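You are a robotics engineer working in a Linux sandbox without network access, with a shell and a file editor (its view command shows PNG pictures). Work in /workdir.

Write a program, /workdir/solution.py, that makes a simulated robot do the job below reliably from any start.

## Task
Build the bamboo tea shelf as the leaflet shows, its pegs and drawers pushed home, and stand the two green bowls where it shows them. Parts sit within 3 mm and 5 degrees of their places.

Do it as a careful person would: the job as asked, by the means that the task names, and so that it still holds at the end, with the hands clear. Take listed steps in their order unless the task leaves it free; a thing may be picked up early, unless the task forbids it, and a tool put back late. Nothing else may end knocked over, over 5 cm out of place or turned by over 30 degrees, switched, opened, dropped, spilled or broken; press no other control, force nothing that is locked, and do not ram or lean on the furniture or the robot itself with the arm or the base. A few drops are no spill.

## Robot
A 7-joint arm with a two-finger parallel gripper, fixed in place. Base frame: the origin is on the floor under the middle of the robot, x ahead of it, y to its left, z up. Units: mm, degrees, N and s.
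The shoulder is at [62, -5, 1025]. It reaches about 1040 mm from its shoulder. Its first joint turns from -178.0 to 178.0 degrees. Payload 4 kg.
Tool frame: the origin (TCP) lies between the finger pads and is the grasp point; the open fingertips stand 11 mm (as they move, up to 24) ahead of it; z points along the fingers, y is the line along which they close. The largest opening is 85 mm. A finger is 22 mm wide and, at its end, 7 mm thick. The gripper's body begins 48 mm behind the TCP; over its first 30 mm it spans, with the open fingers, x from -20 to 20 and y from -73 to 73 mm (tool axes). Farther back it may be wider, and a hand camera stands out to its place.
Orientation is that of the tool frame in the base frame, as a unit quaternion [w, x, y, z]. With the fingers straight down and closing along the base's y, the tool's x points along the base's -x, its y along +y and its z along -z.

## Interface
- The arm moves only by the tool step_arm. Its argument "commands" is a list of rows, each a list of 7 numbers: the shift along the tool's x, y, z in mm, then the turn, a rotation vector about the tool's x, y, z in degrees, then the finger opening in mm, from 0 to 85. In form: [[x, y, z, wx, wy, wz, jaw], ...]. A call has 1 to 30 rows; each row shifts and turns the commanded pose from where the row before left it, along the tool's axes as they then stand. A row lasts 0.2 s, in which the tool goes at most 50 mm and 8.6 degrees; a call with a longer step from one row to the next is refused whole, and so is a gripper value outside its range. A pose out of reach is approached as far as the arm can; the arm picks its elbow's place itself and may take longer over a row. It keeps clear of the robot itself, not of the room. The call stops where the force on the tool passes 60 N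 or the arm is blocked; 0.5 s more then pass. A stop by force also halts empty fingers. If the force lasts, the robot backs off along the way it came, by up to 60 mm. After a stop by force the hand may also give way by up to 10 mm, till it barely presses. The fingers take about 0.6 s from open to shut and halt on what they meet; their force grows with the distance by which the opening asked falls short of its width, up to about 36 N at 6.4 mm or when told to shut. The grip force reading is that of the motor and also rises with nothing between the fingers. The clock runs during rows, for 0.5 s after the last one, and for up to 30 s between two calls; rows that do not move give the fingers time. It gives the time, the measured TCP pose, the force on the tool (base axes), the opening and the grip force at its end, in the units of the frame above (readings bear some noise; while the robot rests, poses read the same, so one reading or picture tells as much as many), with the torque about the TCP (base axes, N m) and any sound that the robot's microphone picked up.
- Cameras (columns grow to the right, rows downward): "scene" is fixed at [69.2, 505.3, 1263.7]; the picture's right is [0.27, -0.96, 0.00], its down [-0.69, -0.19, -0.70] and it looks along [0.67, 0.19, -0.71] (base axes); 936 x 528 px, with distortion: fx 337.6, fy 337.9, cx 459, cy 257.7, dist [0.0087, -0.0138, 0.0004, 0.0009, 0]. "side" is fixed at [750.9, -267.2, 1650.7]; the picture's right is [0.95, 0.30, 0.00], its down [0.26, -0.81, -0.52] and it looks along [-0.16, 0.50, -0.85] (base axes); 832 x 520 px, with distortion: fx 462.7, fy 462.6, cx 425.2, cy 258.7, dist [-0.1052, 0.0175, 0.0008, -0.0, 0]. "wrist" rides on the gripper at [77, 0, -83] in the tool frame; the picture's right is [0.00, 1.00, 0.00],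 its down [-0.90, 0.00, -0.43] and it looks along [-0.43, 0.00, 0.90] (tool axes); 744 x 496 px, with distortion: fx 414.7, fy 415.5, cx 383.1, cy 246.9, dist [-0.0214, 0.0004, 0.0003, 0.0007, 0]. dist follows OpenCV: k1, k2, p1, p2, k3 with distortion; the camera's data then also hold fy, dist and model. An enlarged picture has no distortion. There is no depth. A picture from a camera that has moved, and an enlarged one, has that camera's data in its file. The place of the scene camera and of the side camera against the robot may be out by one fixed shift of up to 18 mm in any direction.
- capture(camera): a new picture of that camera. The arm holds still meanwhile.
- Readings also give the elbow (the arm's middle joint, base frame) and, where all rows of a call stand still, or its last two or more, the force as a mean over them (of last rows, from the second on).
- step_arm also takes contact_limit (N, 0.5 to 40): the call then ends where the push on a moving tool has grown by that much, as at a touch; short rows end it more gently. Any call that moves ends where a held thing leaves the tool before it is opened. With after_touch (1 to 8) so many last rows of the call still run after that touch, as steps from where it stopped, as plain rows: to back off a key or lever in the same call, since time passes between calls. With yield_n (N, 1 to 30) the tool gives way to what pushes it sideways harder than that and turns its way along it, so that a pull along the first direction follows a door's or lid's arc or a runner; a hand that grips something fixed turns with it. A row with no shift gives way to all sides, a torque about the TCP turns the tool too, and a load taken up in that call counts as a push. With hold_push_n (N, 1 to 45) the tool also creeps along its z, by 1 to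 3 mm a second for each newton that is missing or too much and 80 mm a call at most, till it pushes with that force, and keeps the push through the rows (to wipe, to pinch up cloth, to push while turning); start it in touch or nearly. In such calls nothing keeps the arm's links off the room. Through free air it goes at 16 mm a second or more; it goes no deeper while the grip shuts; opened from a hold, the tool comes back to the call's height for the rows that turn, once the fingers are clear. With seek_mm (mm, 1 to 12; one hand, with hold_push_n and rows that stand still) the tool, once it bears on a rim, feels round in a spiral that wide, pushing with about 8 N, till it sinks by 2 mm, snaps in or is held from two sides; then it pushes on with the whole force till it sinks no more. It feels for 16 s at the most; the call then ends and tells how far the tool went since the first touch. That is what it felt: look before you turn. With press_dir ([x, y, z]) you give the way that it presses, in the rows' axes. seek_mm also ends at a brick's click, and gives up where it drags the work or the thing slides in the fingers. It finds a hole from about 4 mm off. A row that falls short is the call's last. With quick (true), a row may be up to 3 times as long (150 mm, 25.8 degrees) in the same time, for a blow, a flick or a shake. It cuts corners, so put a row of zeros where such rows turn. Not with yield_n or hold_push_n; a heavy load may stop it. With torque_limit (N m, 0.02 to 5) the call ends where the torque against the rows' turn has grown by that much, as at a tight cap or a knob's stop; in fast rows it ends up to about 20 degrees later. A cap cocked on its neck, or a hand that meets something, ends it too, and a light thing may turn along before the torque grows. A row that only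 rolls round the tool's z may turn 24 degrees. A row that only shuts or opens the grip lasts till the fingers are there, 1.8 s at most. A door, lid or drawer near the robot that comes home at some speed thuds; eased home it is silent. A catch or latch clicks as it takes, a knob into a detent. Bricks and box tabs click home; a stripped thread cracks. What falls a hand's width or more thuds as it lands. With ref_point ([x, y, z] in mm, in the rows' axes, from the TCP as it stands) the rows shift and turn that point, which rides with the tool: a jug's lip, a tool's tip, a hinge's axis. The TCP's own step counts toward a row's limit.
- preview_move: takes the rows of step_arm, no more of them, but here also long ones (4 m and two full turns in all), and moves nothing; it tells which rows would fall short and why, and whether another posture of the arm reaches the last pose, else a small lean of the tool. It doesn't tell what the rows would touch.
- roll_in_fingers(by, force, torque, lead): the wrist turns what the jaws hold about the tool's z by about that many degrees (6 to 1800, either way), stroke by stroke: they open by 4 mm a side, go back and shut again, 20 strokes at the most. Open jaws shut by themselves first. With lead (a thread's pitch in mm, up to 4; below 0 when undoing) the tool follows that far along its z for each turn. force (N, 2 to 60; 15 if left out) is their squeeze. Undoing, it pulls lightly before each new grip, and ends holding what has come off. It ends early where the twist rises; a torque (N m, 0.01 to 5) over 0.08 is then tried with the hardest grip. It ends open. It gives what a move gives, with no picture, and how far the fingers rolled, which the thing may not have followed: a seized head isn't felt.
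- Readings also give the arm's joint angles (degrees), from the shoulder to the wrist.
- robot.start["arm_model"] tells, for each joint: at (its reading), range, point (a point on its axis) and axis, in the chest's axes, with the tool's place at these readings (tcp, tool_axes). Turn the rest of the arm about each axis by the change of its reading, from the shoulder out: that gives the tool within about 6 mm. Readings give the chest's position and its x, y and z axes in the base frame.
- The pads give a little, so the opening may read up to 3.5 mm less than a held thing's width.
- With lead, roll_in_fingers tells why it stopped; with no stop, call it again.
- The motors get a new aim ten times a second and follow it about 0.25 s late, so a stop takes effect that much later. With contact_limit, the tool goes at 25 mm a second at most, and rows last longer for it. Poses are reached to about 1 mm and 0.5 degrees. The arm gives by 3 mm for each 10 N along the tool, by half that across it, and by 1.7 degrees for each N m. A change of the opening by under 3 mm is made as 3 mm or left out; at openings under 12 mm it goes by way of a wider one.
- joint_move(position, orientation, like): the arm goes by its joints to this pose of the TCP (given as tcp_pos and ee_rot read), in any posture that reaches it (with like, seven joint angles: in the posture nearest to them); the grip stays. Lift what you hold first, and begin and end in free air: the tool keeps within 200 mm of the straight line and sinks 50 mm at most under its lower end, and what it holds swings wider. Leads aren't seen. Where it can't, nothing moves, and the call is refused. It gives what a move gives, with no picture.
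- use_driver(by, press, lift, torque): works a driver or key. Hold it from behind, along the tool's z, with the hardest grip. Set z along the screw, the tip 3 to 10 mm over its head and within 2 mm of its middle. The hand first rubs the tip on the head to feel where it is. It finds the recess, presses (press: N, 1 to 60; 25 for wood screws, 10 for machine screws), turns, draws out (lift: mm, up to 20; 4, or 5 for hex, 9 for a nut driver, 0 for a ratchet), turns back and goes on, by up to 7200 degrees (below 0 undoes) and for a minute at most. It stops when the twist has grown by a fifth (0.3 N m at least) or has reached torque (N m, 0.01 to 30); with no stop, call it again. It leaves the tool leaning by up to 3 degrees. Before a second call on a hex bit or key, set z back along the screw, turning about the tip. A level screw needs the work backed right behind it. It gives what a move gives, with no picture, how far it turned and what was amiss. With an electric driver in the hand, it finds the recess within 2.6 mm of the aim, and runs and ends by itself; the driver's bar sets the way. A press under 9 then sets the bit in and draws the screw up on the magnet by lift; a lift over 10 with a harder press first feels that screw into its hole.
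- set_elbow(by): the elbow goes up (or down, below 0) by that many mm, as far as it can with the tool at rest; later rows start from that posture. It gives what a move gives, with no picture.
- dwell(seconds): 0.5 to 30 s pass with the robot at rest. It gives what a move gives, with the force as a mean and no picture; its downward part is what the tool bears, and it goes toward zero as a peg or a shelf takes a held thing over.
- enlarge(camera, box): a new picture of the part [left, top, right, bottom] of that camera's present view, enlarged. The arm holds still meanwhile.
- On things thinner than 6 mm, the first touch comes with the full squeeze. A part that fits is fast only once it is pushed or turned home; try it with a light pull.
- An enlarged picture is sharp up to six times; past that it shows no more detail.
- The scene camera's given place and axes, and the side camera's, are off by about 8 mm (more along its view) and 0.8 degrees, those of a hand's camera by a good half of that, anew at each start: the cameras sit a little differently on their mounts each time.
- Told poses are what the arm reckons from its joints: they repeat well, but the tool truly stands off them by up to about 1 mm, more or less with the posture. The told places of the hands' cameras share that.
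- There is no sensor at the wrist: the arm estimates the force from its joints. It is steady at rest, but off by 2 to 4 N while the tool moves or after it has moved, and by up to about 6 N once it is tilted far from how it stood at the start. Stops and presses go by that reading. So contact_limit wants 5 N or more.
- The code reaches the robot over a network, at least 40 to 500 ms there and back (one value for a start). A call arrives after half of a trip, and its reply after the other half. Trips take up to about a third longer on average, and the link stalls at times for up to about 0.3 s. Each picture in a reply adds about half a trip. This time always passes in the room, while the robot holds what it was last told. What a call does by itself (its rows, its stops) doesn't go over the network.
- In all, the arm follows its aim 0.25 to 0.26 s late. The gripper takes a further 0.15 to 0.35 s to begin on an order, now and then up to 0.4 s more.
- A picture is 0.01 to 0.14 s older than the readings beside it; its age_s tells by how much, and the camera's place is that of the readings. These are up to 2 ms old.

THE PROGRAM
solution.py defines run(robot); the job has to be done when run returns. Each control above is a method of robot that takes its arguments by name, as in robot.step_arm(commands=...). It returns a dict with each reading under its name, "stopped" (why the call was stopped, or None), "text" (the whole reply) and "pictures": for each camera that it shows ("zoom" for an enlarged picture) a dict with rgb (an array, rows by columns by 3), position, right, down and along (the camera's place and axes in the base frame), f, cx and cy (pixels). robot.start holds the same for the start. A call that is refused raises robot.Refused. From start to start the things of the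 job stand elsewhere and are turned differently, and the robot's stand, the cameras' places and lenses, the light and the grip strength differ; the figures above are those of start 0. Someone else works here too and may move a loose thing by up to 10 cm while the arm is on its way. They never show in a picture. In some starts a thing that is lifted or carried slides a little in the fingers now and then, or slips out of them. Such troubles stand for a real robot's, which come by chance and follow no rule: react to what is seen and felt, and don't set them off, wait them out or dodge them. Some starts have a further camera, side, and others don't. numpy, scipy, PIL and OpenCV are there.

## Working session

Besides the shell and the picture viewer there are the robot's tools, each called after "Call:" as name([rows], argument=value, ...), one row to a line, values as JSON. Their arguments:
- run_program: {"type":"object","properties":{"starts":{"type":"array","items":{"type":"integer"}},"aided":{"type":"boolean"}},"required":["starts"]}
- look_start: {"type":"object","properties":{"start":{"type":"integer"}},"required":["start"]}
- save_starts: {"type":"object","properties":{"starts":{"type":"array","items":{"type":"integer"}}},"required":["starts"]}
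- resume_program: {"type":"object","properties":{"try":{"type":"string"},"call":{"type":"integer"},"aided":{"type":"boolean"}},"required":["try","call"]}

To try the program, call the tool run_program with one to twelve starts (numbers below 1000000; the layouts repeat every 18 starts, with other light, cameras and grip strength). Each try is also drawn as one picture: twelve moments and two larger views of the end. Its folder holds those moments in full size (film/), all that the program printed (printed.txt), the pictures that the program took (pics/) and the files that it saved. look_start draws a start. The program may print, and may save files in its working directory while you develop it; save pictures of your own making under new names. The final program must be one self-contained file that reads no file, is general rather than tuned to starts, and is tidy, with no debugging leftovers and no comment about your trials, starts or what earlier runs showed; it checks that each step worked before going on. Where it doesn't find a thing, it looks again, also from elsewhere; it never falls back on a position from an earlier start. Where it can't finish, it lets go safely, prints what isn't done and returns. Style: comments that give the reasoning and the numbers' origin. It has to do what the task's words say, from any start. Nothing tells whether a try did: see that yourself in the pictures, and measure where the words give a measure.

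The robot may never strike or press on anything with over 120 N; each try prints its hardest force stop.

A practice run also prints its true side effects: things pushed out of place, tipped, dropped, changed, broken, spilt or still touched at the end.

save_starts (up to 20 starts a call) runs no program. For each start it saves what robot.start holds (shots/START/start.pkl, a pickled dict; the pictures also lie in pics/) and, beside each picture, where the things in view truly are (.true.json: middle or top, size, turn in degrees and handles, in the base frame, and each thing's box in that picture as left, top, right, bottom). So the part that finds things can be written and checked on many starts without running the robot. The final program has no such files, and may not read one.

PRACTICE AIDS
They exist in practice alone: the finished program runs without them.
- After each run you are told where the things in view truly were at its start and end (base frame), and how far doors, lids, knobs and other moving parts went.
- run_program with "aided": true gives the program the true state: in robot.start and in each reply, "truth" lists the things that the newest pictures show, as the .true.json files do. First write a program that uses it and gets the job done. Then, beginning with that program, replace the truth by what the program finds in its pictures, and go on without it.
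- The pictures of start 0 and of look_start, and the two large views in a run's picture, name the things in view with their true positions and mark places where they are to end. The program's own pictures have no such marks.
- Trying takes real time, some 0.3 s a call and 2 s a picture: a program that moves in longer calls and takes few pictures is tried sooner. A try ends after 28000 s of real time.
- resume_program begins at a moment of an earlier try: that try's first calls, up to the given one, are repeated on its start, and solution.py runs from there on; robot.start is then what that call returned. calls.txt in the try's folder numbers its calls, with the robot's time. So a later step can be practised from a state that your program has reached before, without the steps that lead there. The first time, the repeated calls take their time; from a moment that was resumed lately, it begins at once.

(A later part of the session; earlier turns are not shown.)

```bash
cd /workdir && cat src/30_vision.py
```

```text
# ------------------------------------------------------------------ pictures

class Lens:
    """What a camera's pictures share: the correction of its told place and axes, and its colour cast."""

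    def __init__(self):
        self.fix, self.cast = np.eye(4), np.zeros(2)

    def balance(self, views):
        """The brighter half of a picture from high up is mostly the grey table."""
        self.cast = np.median([np.median(v.hue[v.brightness > np.median(v.brightness)], 0) for v in views], 0)


class View:
    """One picture with its camera. A hand camera's view also knows the tool's pose and the fingers."""

    def __init__(self, picture, lens, tool=None, gap=None):
        self.rgb = np.ascontiguousarray(picture["rgb"][:, :, :3])
        self.height, self.width = self.rgb.shape[:2]
        self.f = np.array([picture["f"], picture.get("fy", picture["f"])], float)
        self.centre = np.array([picture["cx"], picture["cy"]], float)
        self.dist = np.array(picture.get("dist", np.zeros(5)), float)
        axes = np.array([picture["right"], picture["down"], picture["along"]], float).T
        self.told = pose(Rotation.from_matrix(axes).as_matrix(), picture["position"])
        self.lens, self.tool = lens, tool
        self.fingers = None if gap is None else finger_shape(gap)
        self.smooth = cv2.GaussianBlur(self.rgb.astype(np.float32), (0, 0), 0.7)
        self.brightness = self.smooth.mean(2)

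    def hue(self):
        """Red against blue, and green against both, as log ratios, which shade hardly changes."""
        return np.log(self.smooth + 6) @ np.float32([[1, -0.5], [0, 1], [-1, -0.5]])

    def showing(self, colours):
        """The pixels of any of these colours. Grey lies within 0.12 and 0.03 of the cast; the limits are
        midway between it and the parts' hues, and gloss inside a part counts as the part."""
        warm, green = np.moveaxis(self.hue - self.lens.cast, 2, 0)
        wood = (warm > 0.25) | ((warm > 0.03) & (green < -0.022) & (warm - 3 * green > 0.15))
        kinds = {BAMBOO: (warm > 0.22) & (green > -0.01), WALNUT: wood & (green < 0), BRASS: wood,
                 GREEN: (green - 0.3 * warm > 0.065) & (warm < 0.2) & (self.brightness > 18)}
        mask = np.any([kinds[c] for c in set(colours)], 0).astype(np.uint8)
        mask = cv2.morphologyEx(mask, cv2.MORPH_OPEN, np.ones((3, 3)))
        return ndimage.binary_fill_holes(cv2.morphologyEx(mask, cv2.MORPH_CLOSE, np.ones((3, 3))))

    def covered(self, things, colours=None):
        """The pixels on the fingers and on the given shapes at their poses, or on their pieces of some colours."""
        mask = np.zeros((self.height, self.width), np.uint8)
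        for shape, T in things + ([(self.fingers, self.tool)] if self.fingers else []):
            for colour, piece in zip(shape.colours, shape.pieces):
                local = apply(inv(self.pose) @ T, piece)
                if local[:, 2].max() > 10 and (colours is None or colour in colours):
                    cv2.fillConvexPoly(mask, cv2.convexHull(np.int32(np.round(self.pixels(local)))), 1)
        return mask

    def edge_distances(self):
        """For each of eight directions, how far each pixel is from an edge that runs about that way."""
        image = np.uint8(60 * np.log(self.smooth / 8 + 1))
        edge = cv2.Canny(image, 14, 30, L2gradient=True) > 0
        dx, dy = (cv2.Sobel(image, cv2.CV_32F, *order) for order in ((1, 0), (0, 1)))
        across = np.arctan2(2 * np.sum(dx * dy, 2), np.sum(dx * dx - dy * dy, 2)) * 4 / np.pi
        return np.array([cv2.distanceTransform(np.uint8(~(edge & (np.abs((across - k) % 8 - 4) < 0.9))), cv2.DIST_L2, 3)
                         for k in range(8)]).astype(np.float16)

    @property
    def pose(self):
        return self.told @ self.lens.fix

    def pixels(self, local):
        """Pixels of points given in the camera's axes."""
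        x, y = (local[..., :2] / np.maximum(local[..., 2:], 1.0)).clip(-2, 2).T
        k1, k2, p1, p2, k3 = self.dist
        r2 = x * x + y * y
        k = 1 + r2 * (k1 + r2 * (k2 + r2 * k3))
        bent = np.array([x * k + 2 * p1 * x * y + p2 * (r2 + 2 * x * x), y * k + p1 * (r2 + 2 * y * y) + 2 * p2 * x * y])
        return bent.T * self.f + self.centre

    def project(self, points):
        return self.pixels(apply(inv(self.pose), points))

    def inside(self, pixels, margin=0):
        return ((pixels >= margin) & (pixels <= np.array([self.width, self.height]) - 1 - margin)).all(-1)

    def rays(self, pixels):
        K = np.array([[self.f[0], 0, self.centre[0]], [0, self.f[1], self.centre[1]], [0, 0, 1]])
        flat = cv2.undistortPoints(np.asarray(pixels, float).reshape(-1, 1, 2), K, self.dist).reshape(-1, 2)
        return np.c_[flat, np.ones(len(flat))] @ self.pose[:3, :3].T

    def on_level(self, pixels, z):
        rays, eye = self.rays(pixels), self.pose[:3, 3]
        return eye + rays * ((z - eye[2]) / np.minimum(rays[:, 2], -1e-3))[:, None]

    def sample(self, image, pixels):
        shape = pixels.shape[:-1]
        grid = pixels.reshape(shape[0], -1, 2).astype(np.float32)
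        out = cv2.remap(image, grid, None, cv2.INTER_LINEAR, borderMode=cv2.BORDER_REPLICATE)
        return out.reshape(shape + image.shape[2:])


class Edges:
    """The edge points of a shape that one view should show, and the picture's edges near them."""

    def __init__(self, view, shape, T, others, reach):
        self.view, self.shape = view, shape
        eye_world = view.pose[:3, 3]
        eye = apply(inv(T), eye_world)
        sight = eye - shape.points
        outline = np.sum(sight * shape.normal_a, 1) * np.sum(sight * shape.normal_b, 1) < 0
        local = apply(inv(view.pose) @ T, shape.points)
        keep = (outline | ~shape.facet) & (local[:, 2] > 20) & view.inside(view.pixels(local), 3)
        index = np.flatnonzero(keep)
        index = index[~shape.blocks(shape.points[index], eye)]
        for other, place, grow in others + ([(view.fingers, view.tool, 1.5)] if view.fingers else []):
            back = inv(place)
            index = index[~other.blocks(apply(back @ T, shape.points[index]), apply(back, eye_world), grow)]
        self.points, self.count = shape.points[index], len(index)
        if not self.count:
            return
        self.outline, self.hollow = outline[index], shape.hollow[index]
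        self.at = view.project(apply(T, self.points))
        step = view.project(apply(T, self.points + 0.5 * shape.along[index])) - self.at
        self.scale = view.f[0] / local[index, 2]
        self.tangent = unit(step)
        self.normal = self.tangent[:, ::-1] * (1, -1)
        # An edge seen end on has no direction, and two that nearly coincide blur into one.
        self.weight = np.where(self.hollow, 0.3, 1.0) * (np.linalg.norm(step, axis=1) > 0.1 * self.scale)
        i, j = cKDTree(self.at).query_pairs(3 + 1.5 * self.scale.mean(), output_type="ndarray").T
        apart = np.abs(np.sum((self.at[i] - self.at[j]) * self.normal[i], 1))
        twin = (apart < 3) & (np.abs(np.sum(self.normal[i] * self.normal[j], 1)) > 0.95) & (
            np.linalg.norm(np.cross(self.points[i] - self.points[j], shape.along[index[i]]), axis=1) > 1.0)
        crowded = np.zeros(self.count, bool)
        crowded[i[twin]] = crowded[j[twin]] = True
        self.weight *= np.where(crowded, np.where(self.outline, 0.4, 0.1), 1.0)
        self._search(reach)

    def _search(self, reach):
        """Find the colour steps across each edge point: offsets (px) and strengths (0 to 1)."""
        offsets = np.arange(-reach - 1.5, reach + 1.51, 0.5)
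        beside = np.array([-1.5, 0, 1.5])
        grid = (self.at[:, None, None] + offsets[None, :, None, None] * self.normal[:, None, None]
                + beside[None, None, :, None] * self.tangent[:, None, None])
        profile = self.view.sample(self.view.smooth, grid).mean(2)
        change = profile[:, 2:] - profile[:, :-2]
        # Shadows and gloss change the brightness alone, so a change of hue counts for more.
        grey = change.mean(2, keepdims=True)
        slope = np.sqrt(grey[..., 0] ** 2 + 4 * np.mean((change - grey) ** 2, 2))
        left, mid, right = slope[:, :-2], slope[:, 1:-1], slope[:, 2:]
        peak = (mid > left) & (mid >= right)
        place = offsets[2:-2] + 0.25 * (left - right) / np.minimum(left - 2 * mid + right, -1e-6)
        level = mid / (0.03 * profile.mean(2)[:, 2:-2] + 1.5)
        strength = np.where(peak, level ** 2 / (1 + level ** 2), 0)
        strength *= np.sqrt(mid / np.maximum(mid.max(1, keepdims=True), 1e-6))
        best = np.argsort(-strength, 1)[:, :5]
        self.found = np.take_along_axis(place, best, 1)
        self.strength = np.take_along_axis(strength, best, 1)

    def slopes(self, T, lens):
        """How fast each point moves across its edge as the shape at T, and the lens if given, shift and turn."""
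        local, steps = inv(self.view.pose) @ T, [small_pose(0.01 * e) for e in np.eye(6)]
        moved = [local @ step for step in steps] + [inv(step) @ local for step in steps if lens]
        return np.array([np.sum((self.view.pixels(apply(M, self.points)) - self.at) * self.normal, 1) for M in moved]).T / 0.01

    def pull(self, offset, sigma):
        """Each point's way to the picture's edges within about sigma, and its trust in that."""
        miss = self.found - offset[:, None]
        like = self.strength * np.exp(-0.5 * (miss / sigma) ** 2)
        total = like.sum(1)
        return (like * miss).sum(1) / np.maximum(total, 1e-9), self.weight * total / (total + 0.15)


def fit(shape, start, views, spread, others=(), reach=6.0, lens=None):
    """Move a shape till its edges lie on the pictures' edges.

    spread: how far it may be from `start` (three shifts, three turns; its own axes).
    reach: how far (mm) the edges are looked for at first.
    lens: if given, that camera's mounting is fitted too.
    Returns the pose, the share of its edges that was found, and their number.
    """
    T, others, size = start.copy(), list(others), 12 if lens else 6
    # In each posture the arm stands off its told pose in its own way, by up to 1 mm. So the last picture
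    # counts as right, and each of the others may slip a little against it.
    slips = np.zeros((len(views), 3))
    prior = 1 / np.r_[spread, ([6] * 3 + [1] * 3) if lens else [], [0.4] * (slips.size - 3), [0.01] * 3] ** 2
    while True:
        sets = []
        for i, view in enumerate(views):
            scale = view.f[0] / max(60, np.linalg.norm(apply(T, shape.middle) - view.pose[:3, 3]))
            pixels, here = max(2.5, reach * scale), T @ shift(*slips[i])
            edges = Edges(view, shape, here, others, pixels)
            if edges.count >= 8:
                J = np.zeros((edges.count, len(prior)))
                J[:, :size] = edges.slopes(here, lens)
                J[:, size + 3 * i:size + 3 * i + 3] = J[:, :3]
                sets.append((edges, pixels, J))
        if not sets:
            return T, 0.0, 0
        sofar = np.r_[difference(start, T), difference(SAME, lens.fix) if lens else [], slips.ravel()]
        d = np.zeros(len(prior))
        for narrow in (0.6, 0.6, 0.45, 0.45, 0.3, 0.3):
            A, b = np.diag(prior), -prior * (sofar + d)
            for edges, pixels, J in sets:
                sigma = max(0.8, narrow * pixels)
                way, trust = edges.pull(J @ d, sigma)
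                # Points along one edge share their errors: about eight count as one.
                w = trust / (8 * (0.5 * sigma) ** 2)
                A, b = A + J.T @ (J * w[:, None]), b + J.T @ (w * way)
            d += np.linalg.solve(A, b)
        T, slips = T @ small_pose(d[:6]), slips + d[size:].reshape(-1, 3)
        if lens:
            lens.fix = lens.fix @ small_pose(d[6:12])
        if reach < 0.7:
            break
        reach *= 0.55
    found = total = 0.0
    for edges, pixels, J in sets:
        close = np.abs(edges.found - (J @ d)[:, None]) < np.maximum(1.0, 0.5 * edges.scale)[:, None]
        found += np.sum(edges.weight * (close * edges.strength > 0.3).any(1))
        total += edges.weight.sum()
    return T, found / max(total, 1e-6), int(total)


# ------------------------------------------------------------------ finding things

def spaced(points, count):
    """The indices of some of the points, spread as widely as they can be."""
    chosen, apart = [], np.linalg.norm(points - points.mean(0), axis=1)
    for _ in range(min(count, len(points))):
        chosen.append(int(apart.argmax()))
        way = np.linalg.norm(points - points[chosen[-1]], axis=1)
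        apart = np.minimum(apart, way) if len(chosen) > 1 else way
    return chosen


def carve(views, colours, known, lo, hi, step):
    """A grid over a box of space: how many views see these colours at each cell; -1 if any sees another.

    A thing that is known already may hide a cell, and its own colours say nothing.
    """
    def distances(mask):
        return cv2.distanceTransform(np.uint8(~mask), cv2.DIST_L2, 3)

    maps = []
    for view in views:
        covered, alike = (distances(view.covered(known, some) > 0) < 4 for some in (None, colours + [BRASS, PRINT]))
        maps.append((view, distances(view.showing(colours) & ~alike), distances(covered)))

    def vote(cells, size):
        votes, alive = np.zeros(len(cells), np.int8), np.arange(len(cells))
        for view, to_colour, to_covered in maps:
            local = apply(inv(view.pose), cells[alive])
            pixels = view.pixels(local)
            seen = (local[:, 2] > 30) & view.inside(pixels)
            x, y = np.int32(np.round(pixels[seen])).T
            slack = 0.8 * size * view.f[0] / local[seen, 2]
            near, mute = to_colour[y, x] < slack, to_covered[y, x] < slack
            votes[alive[seen][near]] += 1
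            votes[alive[seen][~near & ~mute]] = -1
            alive = alive[votes[alive] >= 0]
        return votes

    # Blocks of 3 x 3 x 3 cells are tried first; only those that show the colours are looked into.
    size = np.int32(np.ceil((hi - lo) / (3 * step)))
    blocks = vote(lo + step * (3 * np.indices(size).reshape(3, -1).T + 1), 3 * step).reshape(size)
    votes = blocks.repeat(3, 0).repeat(3, 1).repeat(3, 2)
    cells = np.argwhere(votes > 0)
    for first in range(0, len(cells), 200000):
        some = cells[first:first + 200000]
        votes[tuple(some.T)] = vote(lo + step * some, step)
    return votes


def edge_scores(shape, turns, which, places, views, blur):
    """How well the edges of a shape, turned by turns[which] about its middle at `places`, lie on the pictures'."""
    plain = np.flatnonzero(~shape.hollow & ~shape.facet)
    pick = plain[spaced(shape.points[plain], 70)]
    points, along, a, b = (np.einsum("tij,nj->tni", turns, v[pick]) for v in (
        shape.points - shape.middle, shape.along, shape.normal_a, shape.normal_b))
    good, total = np.zeros(len(places)), np.zeros(len(places))
    for view in views:
        R, eye = view.pose[:3, :3], view.pose[:3, 3]
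        rows = np.flatnonzero(view.inside(view.project(places)) & ((places - eye) @ R[:, 2] > 50))
        if not len(rows):
            continue
        t = which[rows]
        sight = points[t] + (places[rows] - eye)[:, None]
        facing = (np.sum(sight * a[t], 2) < 0) | (np.sum(sight * b[t], 2) < 0)
        local, way = (sight @ R).reshape(-1, 3), (along[t] @ R).reshape(-1, 3)
        pixels = view.pixels(local)
        x, y = np.int32(np.round(pixels)).clip(0, (view.width - 1, view.height - 1)).T
        run = way[:, :2] - local[:, :2] * (way[:, 2] / local[:, 2])[:, None]
        direction = np.int32(np.round(np.arctan2(run[:, 1], run[:, 0]) * 8 / np.pi)) % 8
        miss = np.float32(view.edge_distances[direction, y, x]) * local[:, 2] / view.f[0]
        counts = facing & (view.inside(pixels) & (view.covered([])[y, x] == 0)).reshape(facing.shape)
        good[rows] += np.sum(counts * np.exp(-0.5 * (miss / blur) ** 2).reshape(facing.shape), 1)
        total[rows] += counts.sum(1)
    return good / (total + 20)


def guesses(kind, rests, views, known, lo, hi, step=4.0):
    """Likely poses, the best first, for a part whose lowest point lies in the box from lo to hi."""
    shape = SHAPES[kind]
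    rim = shape.radius + 2 * step
    origin = np.array(lo) - (rim, rim, 2 * step)
    votes = carve(views, shape.colours, known, origin, np.array(hi) + (rim, rim, 2 * rim), step)
    cells = np.argwhere(votes >= min(2, len(views)))
    core = np.vstack([v - np.clip(0.4 * (v - v.mean(0)), -4, 4) for v in shape.pieces]) - shape.middle
    core = core[spaced(core, 20)]
    count = int(2 * np.pi * shape.radius / step)
    turns, which, places = [], [], []
    for rest in rests:
        foot = origin + step * cells + (0, 0, apply(rest, shape.corners - shape.middle)[:, 2].min())
        fitting = cells[((foot > np.array(lo) - step / 2) & (foot < np.array(hi) + step / 2)).all(1)]
        for yaw in np.arange(count) * 360 / count:
            R = (turn(EZ, yaw) @ rest)[:3, :3]
            # Two of the twenty points may miss, as at a slot or in a glare; half must be seen.
            left, wrong, right = fitting, np.zeros(len(fitting)), np.zeros(len(fitting))
            for offset in np.int32(np.round(core @ R.T / step)):
                vote = votes[tuple((left + offset).T)]
                wrong, right = wrong + (vote < 0), right + (vote > 0)
                left, wrong, right = left[wrong <= 2], wrong[wrong <= 2], right[wrong <= 2]
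            left = left[right > len(core) / 2]
            which += [len(turns)] * len(left)
            places.append(origin + step * left)
            turns.append(R)
    if not which:
        return []
    some = np.random.default_rng(0).permutation(len(which))[:12000]
    turns, which, places = np.array(turns), np.array(which)[some], np.vstack(places)[some]
    scores = edge_scores(shape, turns, which, places, views, 0.6 * step)
    found = []
    while len(found) < 16 and scores.max() > 0.15:
        best = scores.argmax()
        found.append(pose(turns[which[best]], places[best]) @ shift(*-shape.middle))
        # Poses that differ by little, or only by a twin turn, would end in the same fit.
        alike = np.max([np.einsum("tij,ij->t", turns, (found[-1] @ twin)[:3, :3]) for twin in TWINS.get(kind, [SAME])], 0) > 2.8
        scores[alike[which] & (np.linalg.norm(places - places[best], axis=1) < 0.3 * shape.radius + 2 * step)] = 0
    return found


def best_views(views, point, count):
    """The views that have a point nearest and most nearly in their middle."""
    local = np.array([apply(inv(v.pose), point) for v in views])
    cost = np.linalg.norm(local, axis=1) ** 3 / np.maximum(local[:, 2], 1) ** 2
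    return [views[i] for i in np.argsort(cost)[:count] if views[i].inside(views[i].project(point), -60)]


def not_flat(known):
    """The shapes and poses of the known things but the grey boards, which hide nothing."""
    return [(shape, T) for shape, T, _ in known if GREY not in shape.colours]


def stray(shape, T, views, known):
    """The area (mm2) in and round a part at a pose where its outline and the pictures' colours disagree."""
    area = 0.0
    for view in views:
        scale, outline = view.f[0] / distance(view.pose, T)[0], ndimage.binary_fill_holes(view.covered([(shape, T)]))
        wrong = (view.showing(shape.colours) != outline) & (view.covered(not_flat(known)) == 0)
        wrong &= cv2.distanceTransform(np.uint8(~outline), cv2.DIST_L2, 3) < 25 * scale
        area += cv2.morphologyEx(np.uint8(wrong), cv2.MORPH_OPEN, np.ones((4, 4))).sum() / scale ** 2
    return area


def right_way_round(kind, fitted, rests, views, known):
    """Turned over or end for end, a part has much the same outline. Of a fit and such turns of it, the right one
    explains more edges and more of the coloured area."""
    shape, T = SHAPES[kind], fitted[0]
    # A drawer's outline is that of its box, without the knob.
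    pivot = shape.middle * (1, 0, 1)
    flips = [shift(*pivot) @ turn(axis, 180) @ shift(*-pivot) for axis in (EX, EY, EZ)]
    flips = [T @ flip for flip in flips if not any(np.allclose(flip, twin) for twin in TWINS.get(kind, ()))]
    fits = [fit(shape, flip, views, [8] * 3 + [400 / shape.radius] * 3, known) for flip in flips
            if max(flip[2, :3] @ rest[2, :3] for rest in rests) > 0.7]
    return max([fitted] + fits,
               key=lambda f: (f[1] - 0.5 + 0.01 * (f is fitted)) * f[2] - 0.5 * stray(shape, f[0], views, known))


def find(kind, rests, views, known, lo, hi, step=4.0):
    """The best fit of a part in a box of space: its pose and the share of its edges that was seen."""
    shape = SHAPES[kind]

    def near(T):
        return best_views(views, apply(T, shape.middle), 4)

    def worth(fitted):
        T, share, count = fitted
        if kind in LOOSE and count:
            # Pictures tell a height to 3 % of their distance; a fit that sinks in deeper is a wrong one.
            if lo[2] - apply(T, shape.corners)[:, 2].min() > 0.03 * min(distance(v.pose, T)[0] for v in views):
                return 0.0
            # So, most likely, is one that cuts into another part.
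            share -= 0.2 * any(shape.gap(apply(inv(T) @ at, other.surface)).min() < -2.5
                               for other, at in not_flat(known) if PRINT not in other.colours)
        return share * count / (count + 10)

    fits = [fit(shape, T, near(T), [2 * step] * 3 + [400 / shape.radius] * 3, known, 1.5 * step)
            for T in guesses(kind, rests, views, not_flat(known), lo, hi, step)[:5]]
    if not fits:
        return None, 0.0
    best = max(fits, key=worth)
    if worth(best) > 0.4 and kind in LOOSE:
        best = right_way_round(kind, best, rests, near(best[0]), known)
    return best[0], worth(best)
```

```bash
cd /workdir && cat src/50_arm.py src/60_job.py
```

```text
# ------------------------------------------------------------------ the arm

class Trouble(Exception):
    """A step did not work out; the caller looks again and retries, or gives up."""
    weight = 1


class Missing(Trouble):
    """A part is nowhere to be had; a search of the whole table is not repeated as often as other things are."""
    weight = 4


class OutOfReach(Trouble):
    """The hand cannot get to a pose; it still stands in free air."""


class Kinematics:
    """The arm's geometry, as the robot tells it, to judge what is in reach and in which posture."""

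    def __init__(self, start):
        model = start["arm_model"]
        chest = pose(np.array(start["chest axes"]).T, start["chest position"])
        self.rest = np.array(model["at"])
        self.limits = np.array(model["range"])
        self.points = apply(chest, model["point"])
        self.axes = unit(np.array(model["axis"]) @ chest[:3, :3].T)
        self.tool = chest @ pose(Rotation.from_matrix(np.array(model["tool_axes"]).T).as_matrix(), model["tcp"])
        self.shoulder = self.points[1]
        self.hand = np.linalg.norm(self.tool[:3, 3] - self.points[5])
        bent = np.zeros((2, 7))
        bent[:, 3] = self.limits[3, ::-1]
        self.folded, self.stretched = np.linalg.norm(self.forward(bent)[1][:, 5] - self.shoulder, axis=1)

    def forward(self, joints):
        """Tool poses, and the joints' points and axes, for rows of joint angles."""
        joints = np.atleast_2d(joints)
        T = np.tile(np.eye(4), (len(joints), 1, 1))
        points, axes = [], []
        for point, axis, angle in zip(self.points, self.axes, np.radians(joints - self.rest).T):
            points.append(T[:, :3, :3] @ point + T[:, :3, 3])
            axes.append(T[:, :3, :3] @ axis)
            K = np.cross(np.eye(3), axis)
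            link = np.tile(np.eye(4), (len(joints), 1, 1))
            link[:, :3, :3] += np.sin(angle)[:, None, None] * K + (1 - np.cos(angle))[:, None, None] * (K @ K)
            link[:, :3, 3] = point - link[:, :3, :3] @ point
            T = T @ link
        return T @ self.tool, np.stack(points, 1), np.stack(axes, 1)

    def _descend(self, q, goals, rounds):
        """Damped least squares; the spare joint holds the elbow up and the joints off their ends."""
        low, high = self.limits.T
        for _ in range(rounds):
            T, points, axes = self.forward(q)
            twist = Rotation.from_matrix(goals[:, :3, :3] @ T[:, :3, :3].transpose(0, 2, 1)).as_rotvec()
            miss = np.c_[(goals[:, :3, 3] - T[:, :3, 3]) / 300, twist]
            J = np.concatenate([np.cross(axes, T[:, None, :3, 3] - points) / 300, axes], 2).transpose(0, 2, 1)
            room = np.minimum(q - low, high - q)
            wish = np.radians(0.3 * np.clip(22 - room, 0, None) * np.sign(low + high - 2 * q))
            wish[:, 2] -= 0.03 * np.radians(q[:, 2])
            rest = miss - np.einsum("nij,nj->ni", J, wish)
            gain = np.linalg.solve(J @ J.transpose(0, 2, 1) + 0.002 * np.eye(6), rest[..., None])[..., 0]
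            step = np.degrees(wish + np.einsum("nij,ni->nj", J, gain))
            step *= 20 / np.maximum(np.abs(step).max(1, keepdims=True), 20)
            q = np.clip(q + step, low, high)
        return q, np.linalg.norm(miss, axis=1) < 0.012

    def strain(self, q, reached):
        """0 for an easy posture, more near a joint's end or with the elbow low, infinite if unfit."""
        low, high = self.limits.T
        room = np.minimum(q - low, high - q)
        room[:, 3] = np.minimum(q[:, 3] - low[3] - 8, 2 * (high[3] - q[:, 3]))
        elbow = self.forward(q)[1][:, 3, 2] - self.shoulder[2]
        cost = np.sum((np.clip(25 - room, 0, None) / 15) ** 2, 1) + (q[:, 2] / 60) ** 2 + np.clip(150 - elbow, 0, None) / 200
        # The mast stands behind the shoulder, so the upper arm must not lean far back.
        cost += (np.clip(-q[:, 1], 0, None) / 8) ** 2
        sound = reached & (room.min(1) > 2) & (elbow > 10) & (np.abs(q[:, 2]) < 85) & (q[:, 1] > -14)
        return np.where(sound, cost, np.inf)

    def guess(self, tools):
        """A quick stand-in for the strain of many tool poses, from where they put the wrist."""
        wrist = tools[:, :3, 3] - self.hand * tools[:, :3, 2] - self.shoulder
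        span = np.linalg.norm(wrist, axis=1)
        room = np.minimum(span - self.folded, self.stretched - span)
        # The last joint ends where the camera is on the robot's side of the hand.
        inward = np.abs(wrap(heading(tools[:, :3, 0].T) - heading(-wrist.T)))
        cost = (np.clip(70 - room, 0, None) / 45) ** 2 + (np.clip(40 - inward, 0, None) / 35) ** 2
        return np.where(room > 15, cost, np.inf)

    def rise(self, T, level):
        """Tool poses from T up to a level. Near full stretch the hand has to come closer as it rises."""
        wrist = backed(T, self.hand)[:3, 3] - self.shoulder
        span, poses = max(self.stretched - 30, np.linalg.norm(wrist)), []
        for height in np.linspace(0, max(0, level - T[2, 3]), 3)[1:]:
            over = np.linalg.norm(wrist[:2]) - np.sqrt(max(span ** 2 - (wrist[2] + height) ** 2, 0))
            poses.append(shift(*(-max(over, 0) * unit(wrist[:2])), height) @ T)
        return poses

    def solve(self, goals):
        """The easiest posture for each tool pose, and its strain."""
        goals = np.asarray(goals).reshape(-1, 4, 4)
        azimuth = heading((goals[:, :3, 3] - 300 * goals[:, :3, 2] - self.shoulder).T)
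        roll = wrap(heading(goals[:, :3, 0].T) - azimuth)
        seeds = []
        for swivel, wrist, extra in ((0, 55, 0), (0, -20, 0), (40, 55, 0), (-40, 55, 0), (0, 55, 360)):
            seed = np.tile([0.0, 35, swivel, 90, 0, wrist, 0], (len(goals), 1))
            seed[:, 0], seed[:, 6] = azimuth + 0.5 * swivel, np.clip(roll - extra * np.sign(roll), -170, 170)
            seeds.append(seed)
        q, reached = self._descend(np.vstack(seeds), np.tile(goals, (len(seeds), 1, 1)), 40)
        cost = self.strain(q, reached).reshape(len(seeds), -1)
        best, each = cost.argmin(0), np.arange(len(goals))
        return q.reshape(len(seeds), -1, 7)[best, each], cost[best, each]

    def follow(self, q, goals):
        """The postures that grow out of q for nearby tool poses, and their strain."""
        q, reached = self._descend(np.array(q, float).reshape(-1, 7), np.asarray(goals).reshape(-1, 4, 4), 20)
        return q, self.strain(q, reached)


class Arm:
    """Moves and readings. The rows of step_arm count from the commanded pose, so that is kept here."""

    def __init__(self, robot):
        self.robot, self.kinematics, self.lens = robot, Kinematics(robot.start), Lens()
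        self._read(robot.start)
        self.aim, self.trust, self.jaw = self.tool.copy(), 1, 85.0

    def _read(self, reply):
        w, x, y, z = reply["ee_rot"]
        self.tool = pose(Rotation.from_quat([x, y, z, w]).as_matrix(), reply["tcp_pos"])
        self.force = np.array(reply["contact_force"])
        self.gap, self.joints = reply["finger_gap"], np.array(reply["joint angles"])
        self.stopped, self.text = reply["stopped"], reply["text"]

    def _rows(self, path, step, twist):
        rows, here = [], self.aim
        for goal in path:
            way, spin = goal[:3, 3] - here[:3, 3], rotvec(inv(here) @ goal)
            n = int(max(np.ceil(np.linalg.norm(way) / step - 1e-6), np.ceil(np.linalg.norm(spin) / twist - 1e-6)))
            for _ in range(n):
                row = np.r_[here[:3, :3].T @ way / n, spin / n]
                rows.append([float(v) for v in row] + [float(self.jaw)])
                here = here @ small_pose(row)
        return rows

    def move(self, *path, step=30.0, twist=7.0, rest=0, **options):
        """Go straight through the poses. True if it got there, False after a touch or a stop."""
        rows = self._rows(path, step, twist) + [[0.0] * 6 + [float(self.jaw)]] * rest
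        for first in range(0, len(rows), 30):
            line = [self.aim]
            for row in rows[first:first + 30]:
                line.append(line[-1] @ small_pose(np.array(row[:6])))
            self._read(self.robot.step_arm(commands=rows[first:first + 30], **options))
            if self.stopped:
                self._after_stop(line)
                if "left the tool" in self.stopped:
                    raise Trouble("the part left the fingers")
                return False
            self.aim = line[-1]
            # A pose is reached to 1 mm and 0.5 degrees, and the arm gives 3 mm for each 10 N, which it may
            # read 4 N low; more is a shortfall.
            off, askew = distance(self.aim, self.tool)
            load = np.linalg.norm(self.force)
            if off > 2.5 + 0.6 * load or askew > 1.5 + 0.2 * load:
                self.aim, self.trust = self.tool.copy(), 1
                return False
        return True

    def _after_stop(self, line):
        """After a touch the command lies on the rows' line where the tool got to; else at the tool."""
        here, self.aim, nearest = self.tool[:3, 3], self.tool.copy(), 3.0
        for a, b in zip(line, line[1:]) if "row's line" in self.stopped else ():
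            way = b[:3, 3] - a[:3, 3]
            at = a[:3, 3] + way * np.clip((here - a[:3, 3]) @ way / max(way @ way, 1e-9), 0, 1)
            if np.linalg.norm(at - here) < nearest:
                self.aim, nearest = pose(a[:3, :3], at), np.linalg.norm(at - here)
        if nearest == 3.0:
            self.trust = 1

    def glide(self, *path, **options):
        """A move through free air, which has to arrive."""
        arrived = self.move(*path, **options)
        if not arrived and not self.stopped and distance(self.tool, path[-1])[0] < 10:
            # The command was not quite where it was thought to be; by now that is set right.
            arrived = self.move(path[-1], step=5, rest=1)
        if not arrived:
            raise Trouble("the arm did not get where it should: " + (self.stopped or "out of reach"))
        # The tool scatters about its command, so the mean of the misses tells where the command is.
        self.trust = min(self.trust + 1, 8)
        self.aim = self.aim @ small_pose(difference(self.aim, self.tool) / self.trust)

    def fingers(self, opening):
        self.jaw = float(np.clip(opening, 0, 85))
        self._read(self.robot.step_arm(commands=[[0.0] * 6 + [self.jaw]]))

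    def reaches(self, *path):
        """Whether the robot itself expects to get through the poses from where it stands."""
        rows = self._rows(path, 1000, 90)
        return not rows or "fall short" not in self.robot.preview_move(commands=rows[:30])["text"]

    def swing(self, goal, joints):
        """Go by the joints to a pose, in the given posture."""
        x, y, z, w = (float(v) for v in Rotation.from_matrix(goal[:3, :3]).as_quat())
        try:
            self._read(self.robot.joint_move(position=[float(v) for v in goal[:3, 3]], orientation=[w, x, y, z],
                                             like=[float(v) for v in joints]))
        except self.robot.Refused as refusal:
            raise OutOfReach(f"the arm found no way: {refusal}") from None
        arrived = not self.stopped and distance(goal, self.tool)[0] < 4
        self.aim, self.trust = (goal if arrived else self.tool).copy(), 1
        if not arrived:
            raise Trouble("the arm did not get where it should: " + (self.stopped or "out of reach"))

    def look(self, box=None):
        """A picture from the hand, or an enlarged part of it."""
        if box is None:
            picture = self.robot.capture(camera="wrist")["pictures"]["wrist"]
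        else:
            picture = self.robot.enlarge(camera="wrist", box=[int(v) for v in box])["pictures"]["zoom"]
        view = View(picture, self.lens, gap=self.gap)
        # The camera's axes are told to more places than the tool's, so the tool is reckoned from them.
        view.tool = view.told @ inv(CAMERA_IN_TOOL)
        return view

    def close_up(self, view, shape, T):
        """The picture itself for a large part; for a peg, its surroundings three times enlarged."""
        if shape is not SHAPES["peg"]:
            return view
        half = np.array([view.width, view.height]) / 6
        middle = np.clip(view.project(apply(T, shape.middle)), half, 5 * half - 1)
        return self.look(np.r_[middle - half, middle + half])


# ------------------------------------------------------------------ the bench

DOWN = np.diag([-1.0, 1, -1, 1])   # fingers down, closing along y, the camera on the -x side


class Thing:
    def __init__(self, kind, T):
        self.kind, self.pose, self.shape = kind, T, SHAPES[kind]
        self.place = None      # its place in the shelf's axes, once it is built in
        self.lost = False      # it is not where `pose` says

    @property
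    def middle(self):
        return apply(self.pose, self.shape.middle)


class Bench:
    """What is on the table, and the moves and looks that every step needs."""

    def __init__(self, robot):
        self.arm = Arm(robot)
        self.things, self.table = [], None
        self.outline = None    # the lines round all things as they first lay; the table reaches at least that far
        self.held, self.grip, self.in_hand = None, None, None
        self.failed = []       # poses of the tool at which something went wrong

    def others(self, *leave_out):
        """What may hide a thing from the camera."""
        return [(t.shape, t.pose, -0.2 if t.place is not None or t.kind in FIXTURES else 1.0) for t in self.things
                if t not in leave_out and t is not self.held and not t.lost]

    def clearance(self, points, leave_out=(), most=30.0):
        """The least distance, up to `most`, between points and the table or the things on it."""
        least = most if self.table is None else min(most, points[:, 2].min() - self.table)
        lo, hi = points.min(0), points.max(0)
        for thing in self.things:
            middle = thing.middle
            if least < 0 or thing in leave_out or thing is self.held or thing.lost or (
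                    np.linalg.norm(middle - middle.clip(lo, hi)) > thing.shape.radius + least):
                continue
            local = apply(inv(thing.pose), points)
            local = local[((local > thing.shape.lo - least) & (local < thing.shape.hi + least)).all(1)]
            if len(local):
                least = min(least, thing.shape.gap(local).min())
        return least

    def buried(self, points, *leave_out):
        """Which of the points lie in the table or in a thing."""
        hit = points[:, 2] < self.table
        for shape, T, _ in self.others(*leave_out):
            near = np.flatnonzero(np.linalg.norm(points - apply(T, shape.middle), axis=1) < shape.radius)
            hit[near] |= shape.gap(apply(inv(T), points[near])) < 0
        return hit

    def edge_risk(self, point):
        """From 0 well inside the outline to 1 on it: a part that falls can tumble on for about 150 mm."""
        return max(0.0, 1 + (self.outline @ np.r_[point[:2], 1]).max() / 150)

    def load(self):
        """Points on the hand and on what it holds, in the tool's axes."""
        points = hand_points(int(round(self.arm.gap)))
        return np.vstack([points, apply(self.in_hand, self.held.shape.surface)]) if self.held else points

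    def room(self, tool, gap, *leave_out):
        """The clearance of the hand at a pose, with the fingers that far open."""
        return self.clearance(apply(tool, hand_points(int(round(gap)))), leave_out)

    def in_sight(self, tool, gap, points, *leave_out):
        """The share of some points that the hand's camera would see; it takes in 81 by 59 degrees."""
        camera = tool @ CAMERA_IN_TOOL
        local = apply(inv(camera), points)
        seen = (np.abs(local[:, :2]) < local[:, 2:] * (0.85, 0.57)).all(1)
        hand = [(finger_shape(gap), tool, 0)] + ([(self.held.shape, tool @ self.in_hand, 0)] if self.held else [])
        for shape, T, _ in self.others(*leave_out) + hand:
            seen &= ~shape.blocks(apply(inv(T), points), apply(inv(T), camera[:3, 3]))
        return seen.mean()

    def awkward(self, tools):
        """A quick cost of tool poses: their lean, their reach, and whether one like them has failed before."""
        leaning = np.degrees(np.arccos(np.clip(-tools[:, 2, 2], -1, 1)))
        cost = np.where(leaning < 66, (leaning / 40) ** 2 + self.arm.kinematics.guess(tools), np.inf)
        for T in self.failed:
            cost += 1.5 * (np.linalg.norm(tools[:, :3, 3] - T[:3, 3], axis=1) < 40) * (
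                np.einsum("nij,ij->n", tools[:, :3, :3], T[:3, :3]) > 2.9)
        return cost

    def tight(self, tool, stations, *leave_out):
        """What little room and a strained posture add to that, at a pose and the (pose, opening) round it."""
        kinematics, room = self.arm.kinematics, 4.0
        for T, gap in stations:
            room = min(room, self.room(T, gap, *leave_out))
            if room < 0.7:
                return np.inf
        joints, strain = kinematics.solve([tool])
        if np.isfinite(strain[0]):
            strain = kinematics.follow([joints[0]] * len(stations), [T for T, _ in stations])[1]
        return max(0, strain.max() - kinematics.guess(tool[None])[0]) + (4 - room) / 6

    def _route(self, goal, joints):
        """The lowest way to a pose that clears everything: up, round as the joints would go, down."""
        arm, kinematics = self.arm, self.arm.kinematics
        start, load = arm.aim, self.load()
        far = distance(start, goal)[0] > 140
        snug = min(25.0, *(self.clearance(apply(T, load)) - 2 for T in (start, goal)))
        for level in min(start[2, 3], goal[2, 3]) + np.r_[-500, 0:400:20]:
            up, down = kinematics.rise(start, level), kinematics.rise(goal, level)[::-1]
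            q = kinematics.follow([arm.joints, joints], [up[-1], down[0]])[0]
            count = int(np.clip(np.abs(q[1] - q[0]).max() / 5, 2, 22))
            way = list(kinematics.forward(np.linspace(q[0], q[1], count + 1))[0][1:-1]) if far or count > 6 else []
            points = [apply(T, load) for T in blend([up[-1]] + way + [down[0]], 20)]
            # A loose thing may have been moved since it was seen; those are up to 55 mm high.
            low = far and self.table is not None and min(p[:, 2].min() for p in points) < self.table + 70
            if not low and all(self.clearance(p) >= (25 if far else snug) for p in points):
                return up, way, down + [goal], q[1]
        raise OutOfReach("no free way for the hand")

    def travel(self, goal, then=()):
        """Go through free air to a pose, in a posture that also reaches the poses `then`."""
        arm, kinematics = self.arm, self.arm.kinematics
        joints, strain = kinematics.solve([goal])
        if not np.isfinite(strain[0]):
            raise OutOfReach("a pose is out of reach")
        up, way, down, over = self._route(goal, joints[0])
        path = up + way + down
        if not arm.reaches(*path, *then):
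            # Going by the joints, the tool may stray and sink by 50 mm, so that is done higher up.
            level = max(up[-1][2, 3], down[0][2, 3]) + 70
            path = kinematics.rise(goal, level)[::-1] + [goal]
            if not arm.move(*kinematics.rise(arm.aim, level), step=40) and arm.stopped:
                raise Trouble("the arm did not get where it should: " + arm.stopped)
            arm.swing(path[0], kinematics.follow(over, path[0])[0][0])
            if not arm.reaches(*path, *then):
                raise OutOfReach("a pose is out of reach")
        arm.glide(*path, step=40, twist=8, rest=1)

    def open_to(self, tool):
        """Whether the hand, with what it holds, can stand at a pose to take a picture."""
        if self.held and self.clearance(apply(tool @ self.in_hand, self.held.shape.surface)) < 15:
            return False
        return self.room(tool, self.arm.gap) > 15 and self.arm.kinematics.solve([tool])[1][0] < 3

    def looks(self, tools, count, look=None):
        """Pictures from the first `count` of some tool poses that the hand can get to."""
        views = []
        for tool in tools:
            if len(views) < count and self.open_to(tool):
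                with contextlib.suppress(OutOfReach):
                    self.travel(tool)
                    views.append((look or self.arm.look)())
        return views


# ------------------------------------------------------------------ choosing a grip

Plan = collections.namedtuple("Plan", "cost grip start goal")
FROM_ABOVE = [shift(z=40), SAME]


class Planner:
    """Finds grips that work at both ends of a part's way, if need be by way of places to set it down."""

    def __init__(self, bench, thing):
        self.bench, self.thing, self.kinematics = bench, thing, bench.arm.kinematics

    def _rough(self, poses, approach):
        """A lower bound of the cost of each grip at each pose of the part."""
        options = grips(self.thing.kind)
        tools = ((approach[-1] @ np.array(poses))[None] @ np.array([g.tool for g in options])[:, None]).reshape(-1, 4, 4)
        cost = self.bench.awkward(tools)
        # Most grips fail by the corners of the fingertips alone.
        for corner in np.array([g.tips for g in options]).repeat(len(poses), 0).transpose(1, 0, 2):
            left = np.flatnonzero(np.isfinite(cost))
            points = np.einsum("nij,nj->ni", tools[left, :3, :3], corner[left]) + tools[left, :3, 3]
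            cost[left[self.bench.buried(points, self.thing)]] = np.inf
        # A part that slides in sideways wants the camera ahead of the fingers, where it sees the opening.
        way = unit(approach[-1][:2, 3] - approach[-2][:2, 3])
        if np.linalg.norm(approach[-1][:2, 3] - approach[-2][:2, 3]) > 1:
            cost += 2.5 * (1 - unit(tools[:, :2, 0]) @ way)
        risk = np.array([self.bench.edge_risk(apply(T, self.thing.shape.middle)) for T in poses])
        return cost.reshape(-1, len(poses)) + 2 * (risk - risk.min())

    def _exact(self, grip, end, approach):
        """What tight room and a strained posture add, with the part coming to `end` by the shifts `approach`."""
        tools = [a @ end @ grip.tool for a in approach]
        stations = [(t, grip.width) for t in tools] + [(backed(tools[-1], way), grip.opening) for way in (0, 30, 80)]
        cost = self.bench.tight(tools[-1], stations, self.thing)
        # The camera should see the part there.
        points = apply(approach[-1] @ end, self.thing.shape.surface[::7])
        return cost + 2 * (np.isfinite(cost) and self.bench.in_sight(tools[-1], grip.width, points, self.thing) < 0.05)

    def _direct(self, starts, goals, approach, most=10):
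        """Plans from each of the starts to one of the goals, the easiest first; few are worked out in full."""
        options = grips(self.thing.kind)
        ends = [(poses, self._rough(poses, way), way, set()) for poses, way in ((starts, FROM_ABOVE), (goals, approach))]
        own = np.array([g.cost for g in options], float)
        for _ in range(3000):
            total = own + ends[0][1].min(1) + ends[1][1].min(1)
            g = total.argmin()
            if total[g] > most:
                return
            if not options[g].fits:
                own[g] = np.inf
                continue
            best = [cost[g].argmin() for _, cost, _, _ in ends]
            for (poses, cost, way, done), i in sorted(zip(ends, best), key=lambda end: len(end[0][0])):
                if (g, i) not in done:
                    done.add((g, i))
                    # The bonus ends the search once a plan is nearly as good as any can be.
                    cost[g, i] += self._exact(options[g], poses[i], way) - 0.15
                    break
            else:
                yield Plan(total[g], options[g], starts[best[0]], goals[best[1]])
                ends[0][1][:, best[0]] = np.inf

    def _twins(self, T):
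        return [T @ twin for twin in TWINS.get(self.thing.kind, [SAME])]

    def stages(self, rest):
        """The poses in which the part could be set down, lying that way, clear of other things."""
        bench, shape, poses = self.bench, self.thing.shape, []
        lying = rest @ shift(*-shape.middle)
        lying = raised(lying, -apply(lying, shape.corners)[:, 2].min())
        for mat in bench.things:
            for (x, y), yaw in itertools.product(SPOTS.get(mat.kind, ()), range(0, 360, 30)):
                T = mat.pose @ shift(x, y, 8) @ turn(EZ, yaw) @ lying
                if bench.clearance(apply(raised(T, 13), self.thing.shape.surface), (self.thing, mat)) > 20:
                    poses.append(T)
        return poses

    def _via(self, goals, approach, stops):
        if not stops:
            return next(self._direct(self._twins(self.thing.pose), goals, approach), None)
        for rest in STAGE_RESTS.get(self.thing.kind, [SAME]):
            stages = self.stages(rest)
            for last in itertools.islice(self._direct(stages, goals, approach), 6) if stages else ():
                first = self._via(self._twins(last.start), FROM_ABOVE, stops - 1)
                if first:
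                    return first._replace(cost=first.cost + last.cost + 1)

    def plan(self, goal, approach):
        """The next leg of the part's way, and whether it is the last."""
        goals, approach = self._twins(goal), [goal @ a @ inv(goal) for a in approach]
        direct = self._via(goals, approach, 0)
        # A grip that costs more than this is so awkward that two easy ones may be better.
        staged = None if direct and direct.cost < 3 else self._via(goals, approach, 1)
        if direct and not (staged and staged.cost < direct.cost):
            return direct, True
        return staged or self._via(goals, approach, 2) or self._into_the_open(), False

    def _into_the_open(self):
        """Any grip at all that gets a hemmed-in part to a free spot, lying as it does."""
        stages = self.stages(pose(self.thing.pose[:3, :3]))
        return next(self._direct(self._twins(self.thing.pose), stages, FROM_ABOVE, 20), None) if stages else None
```

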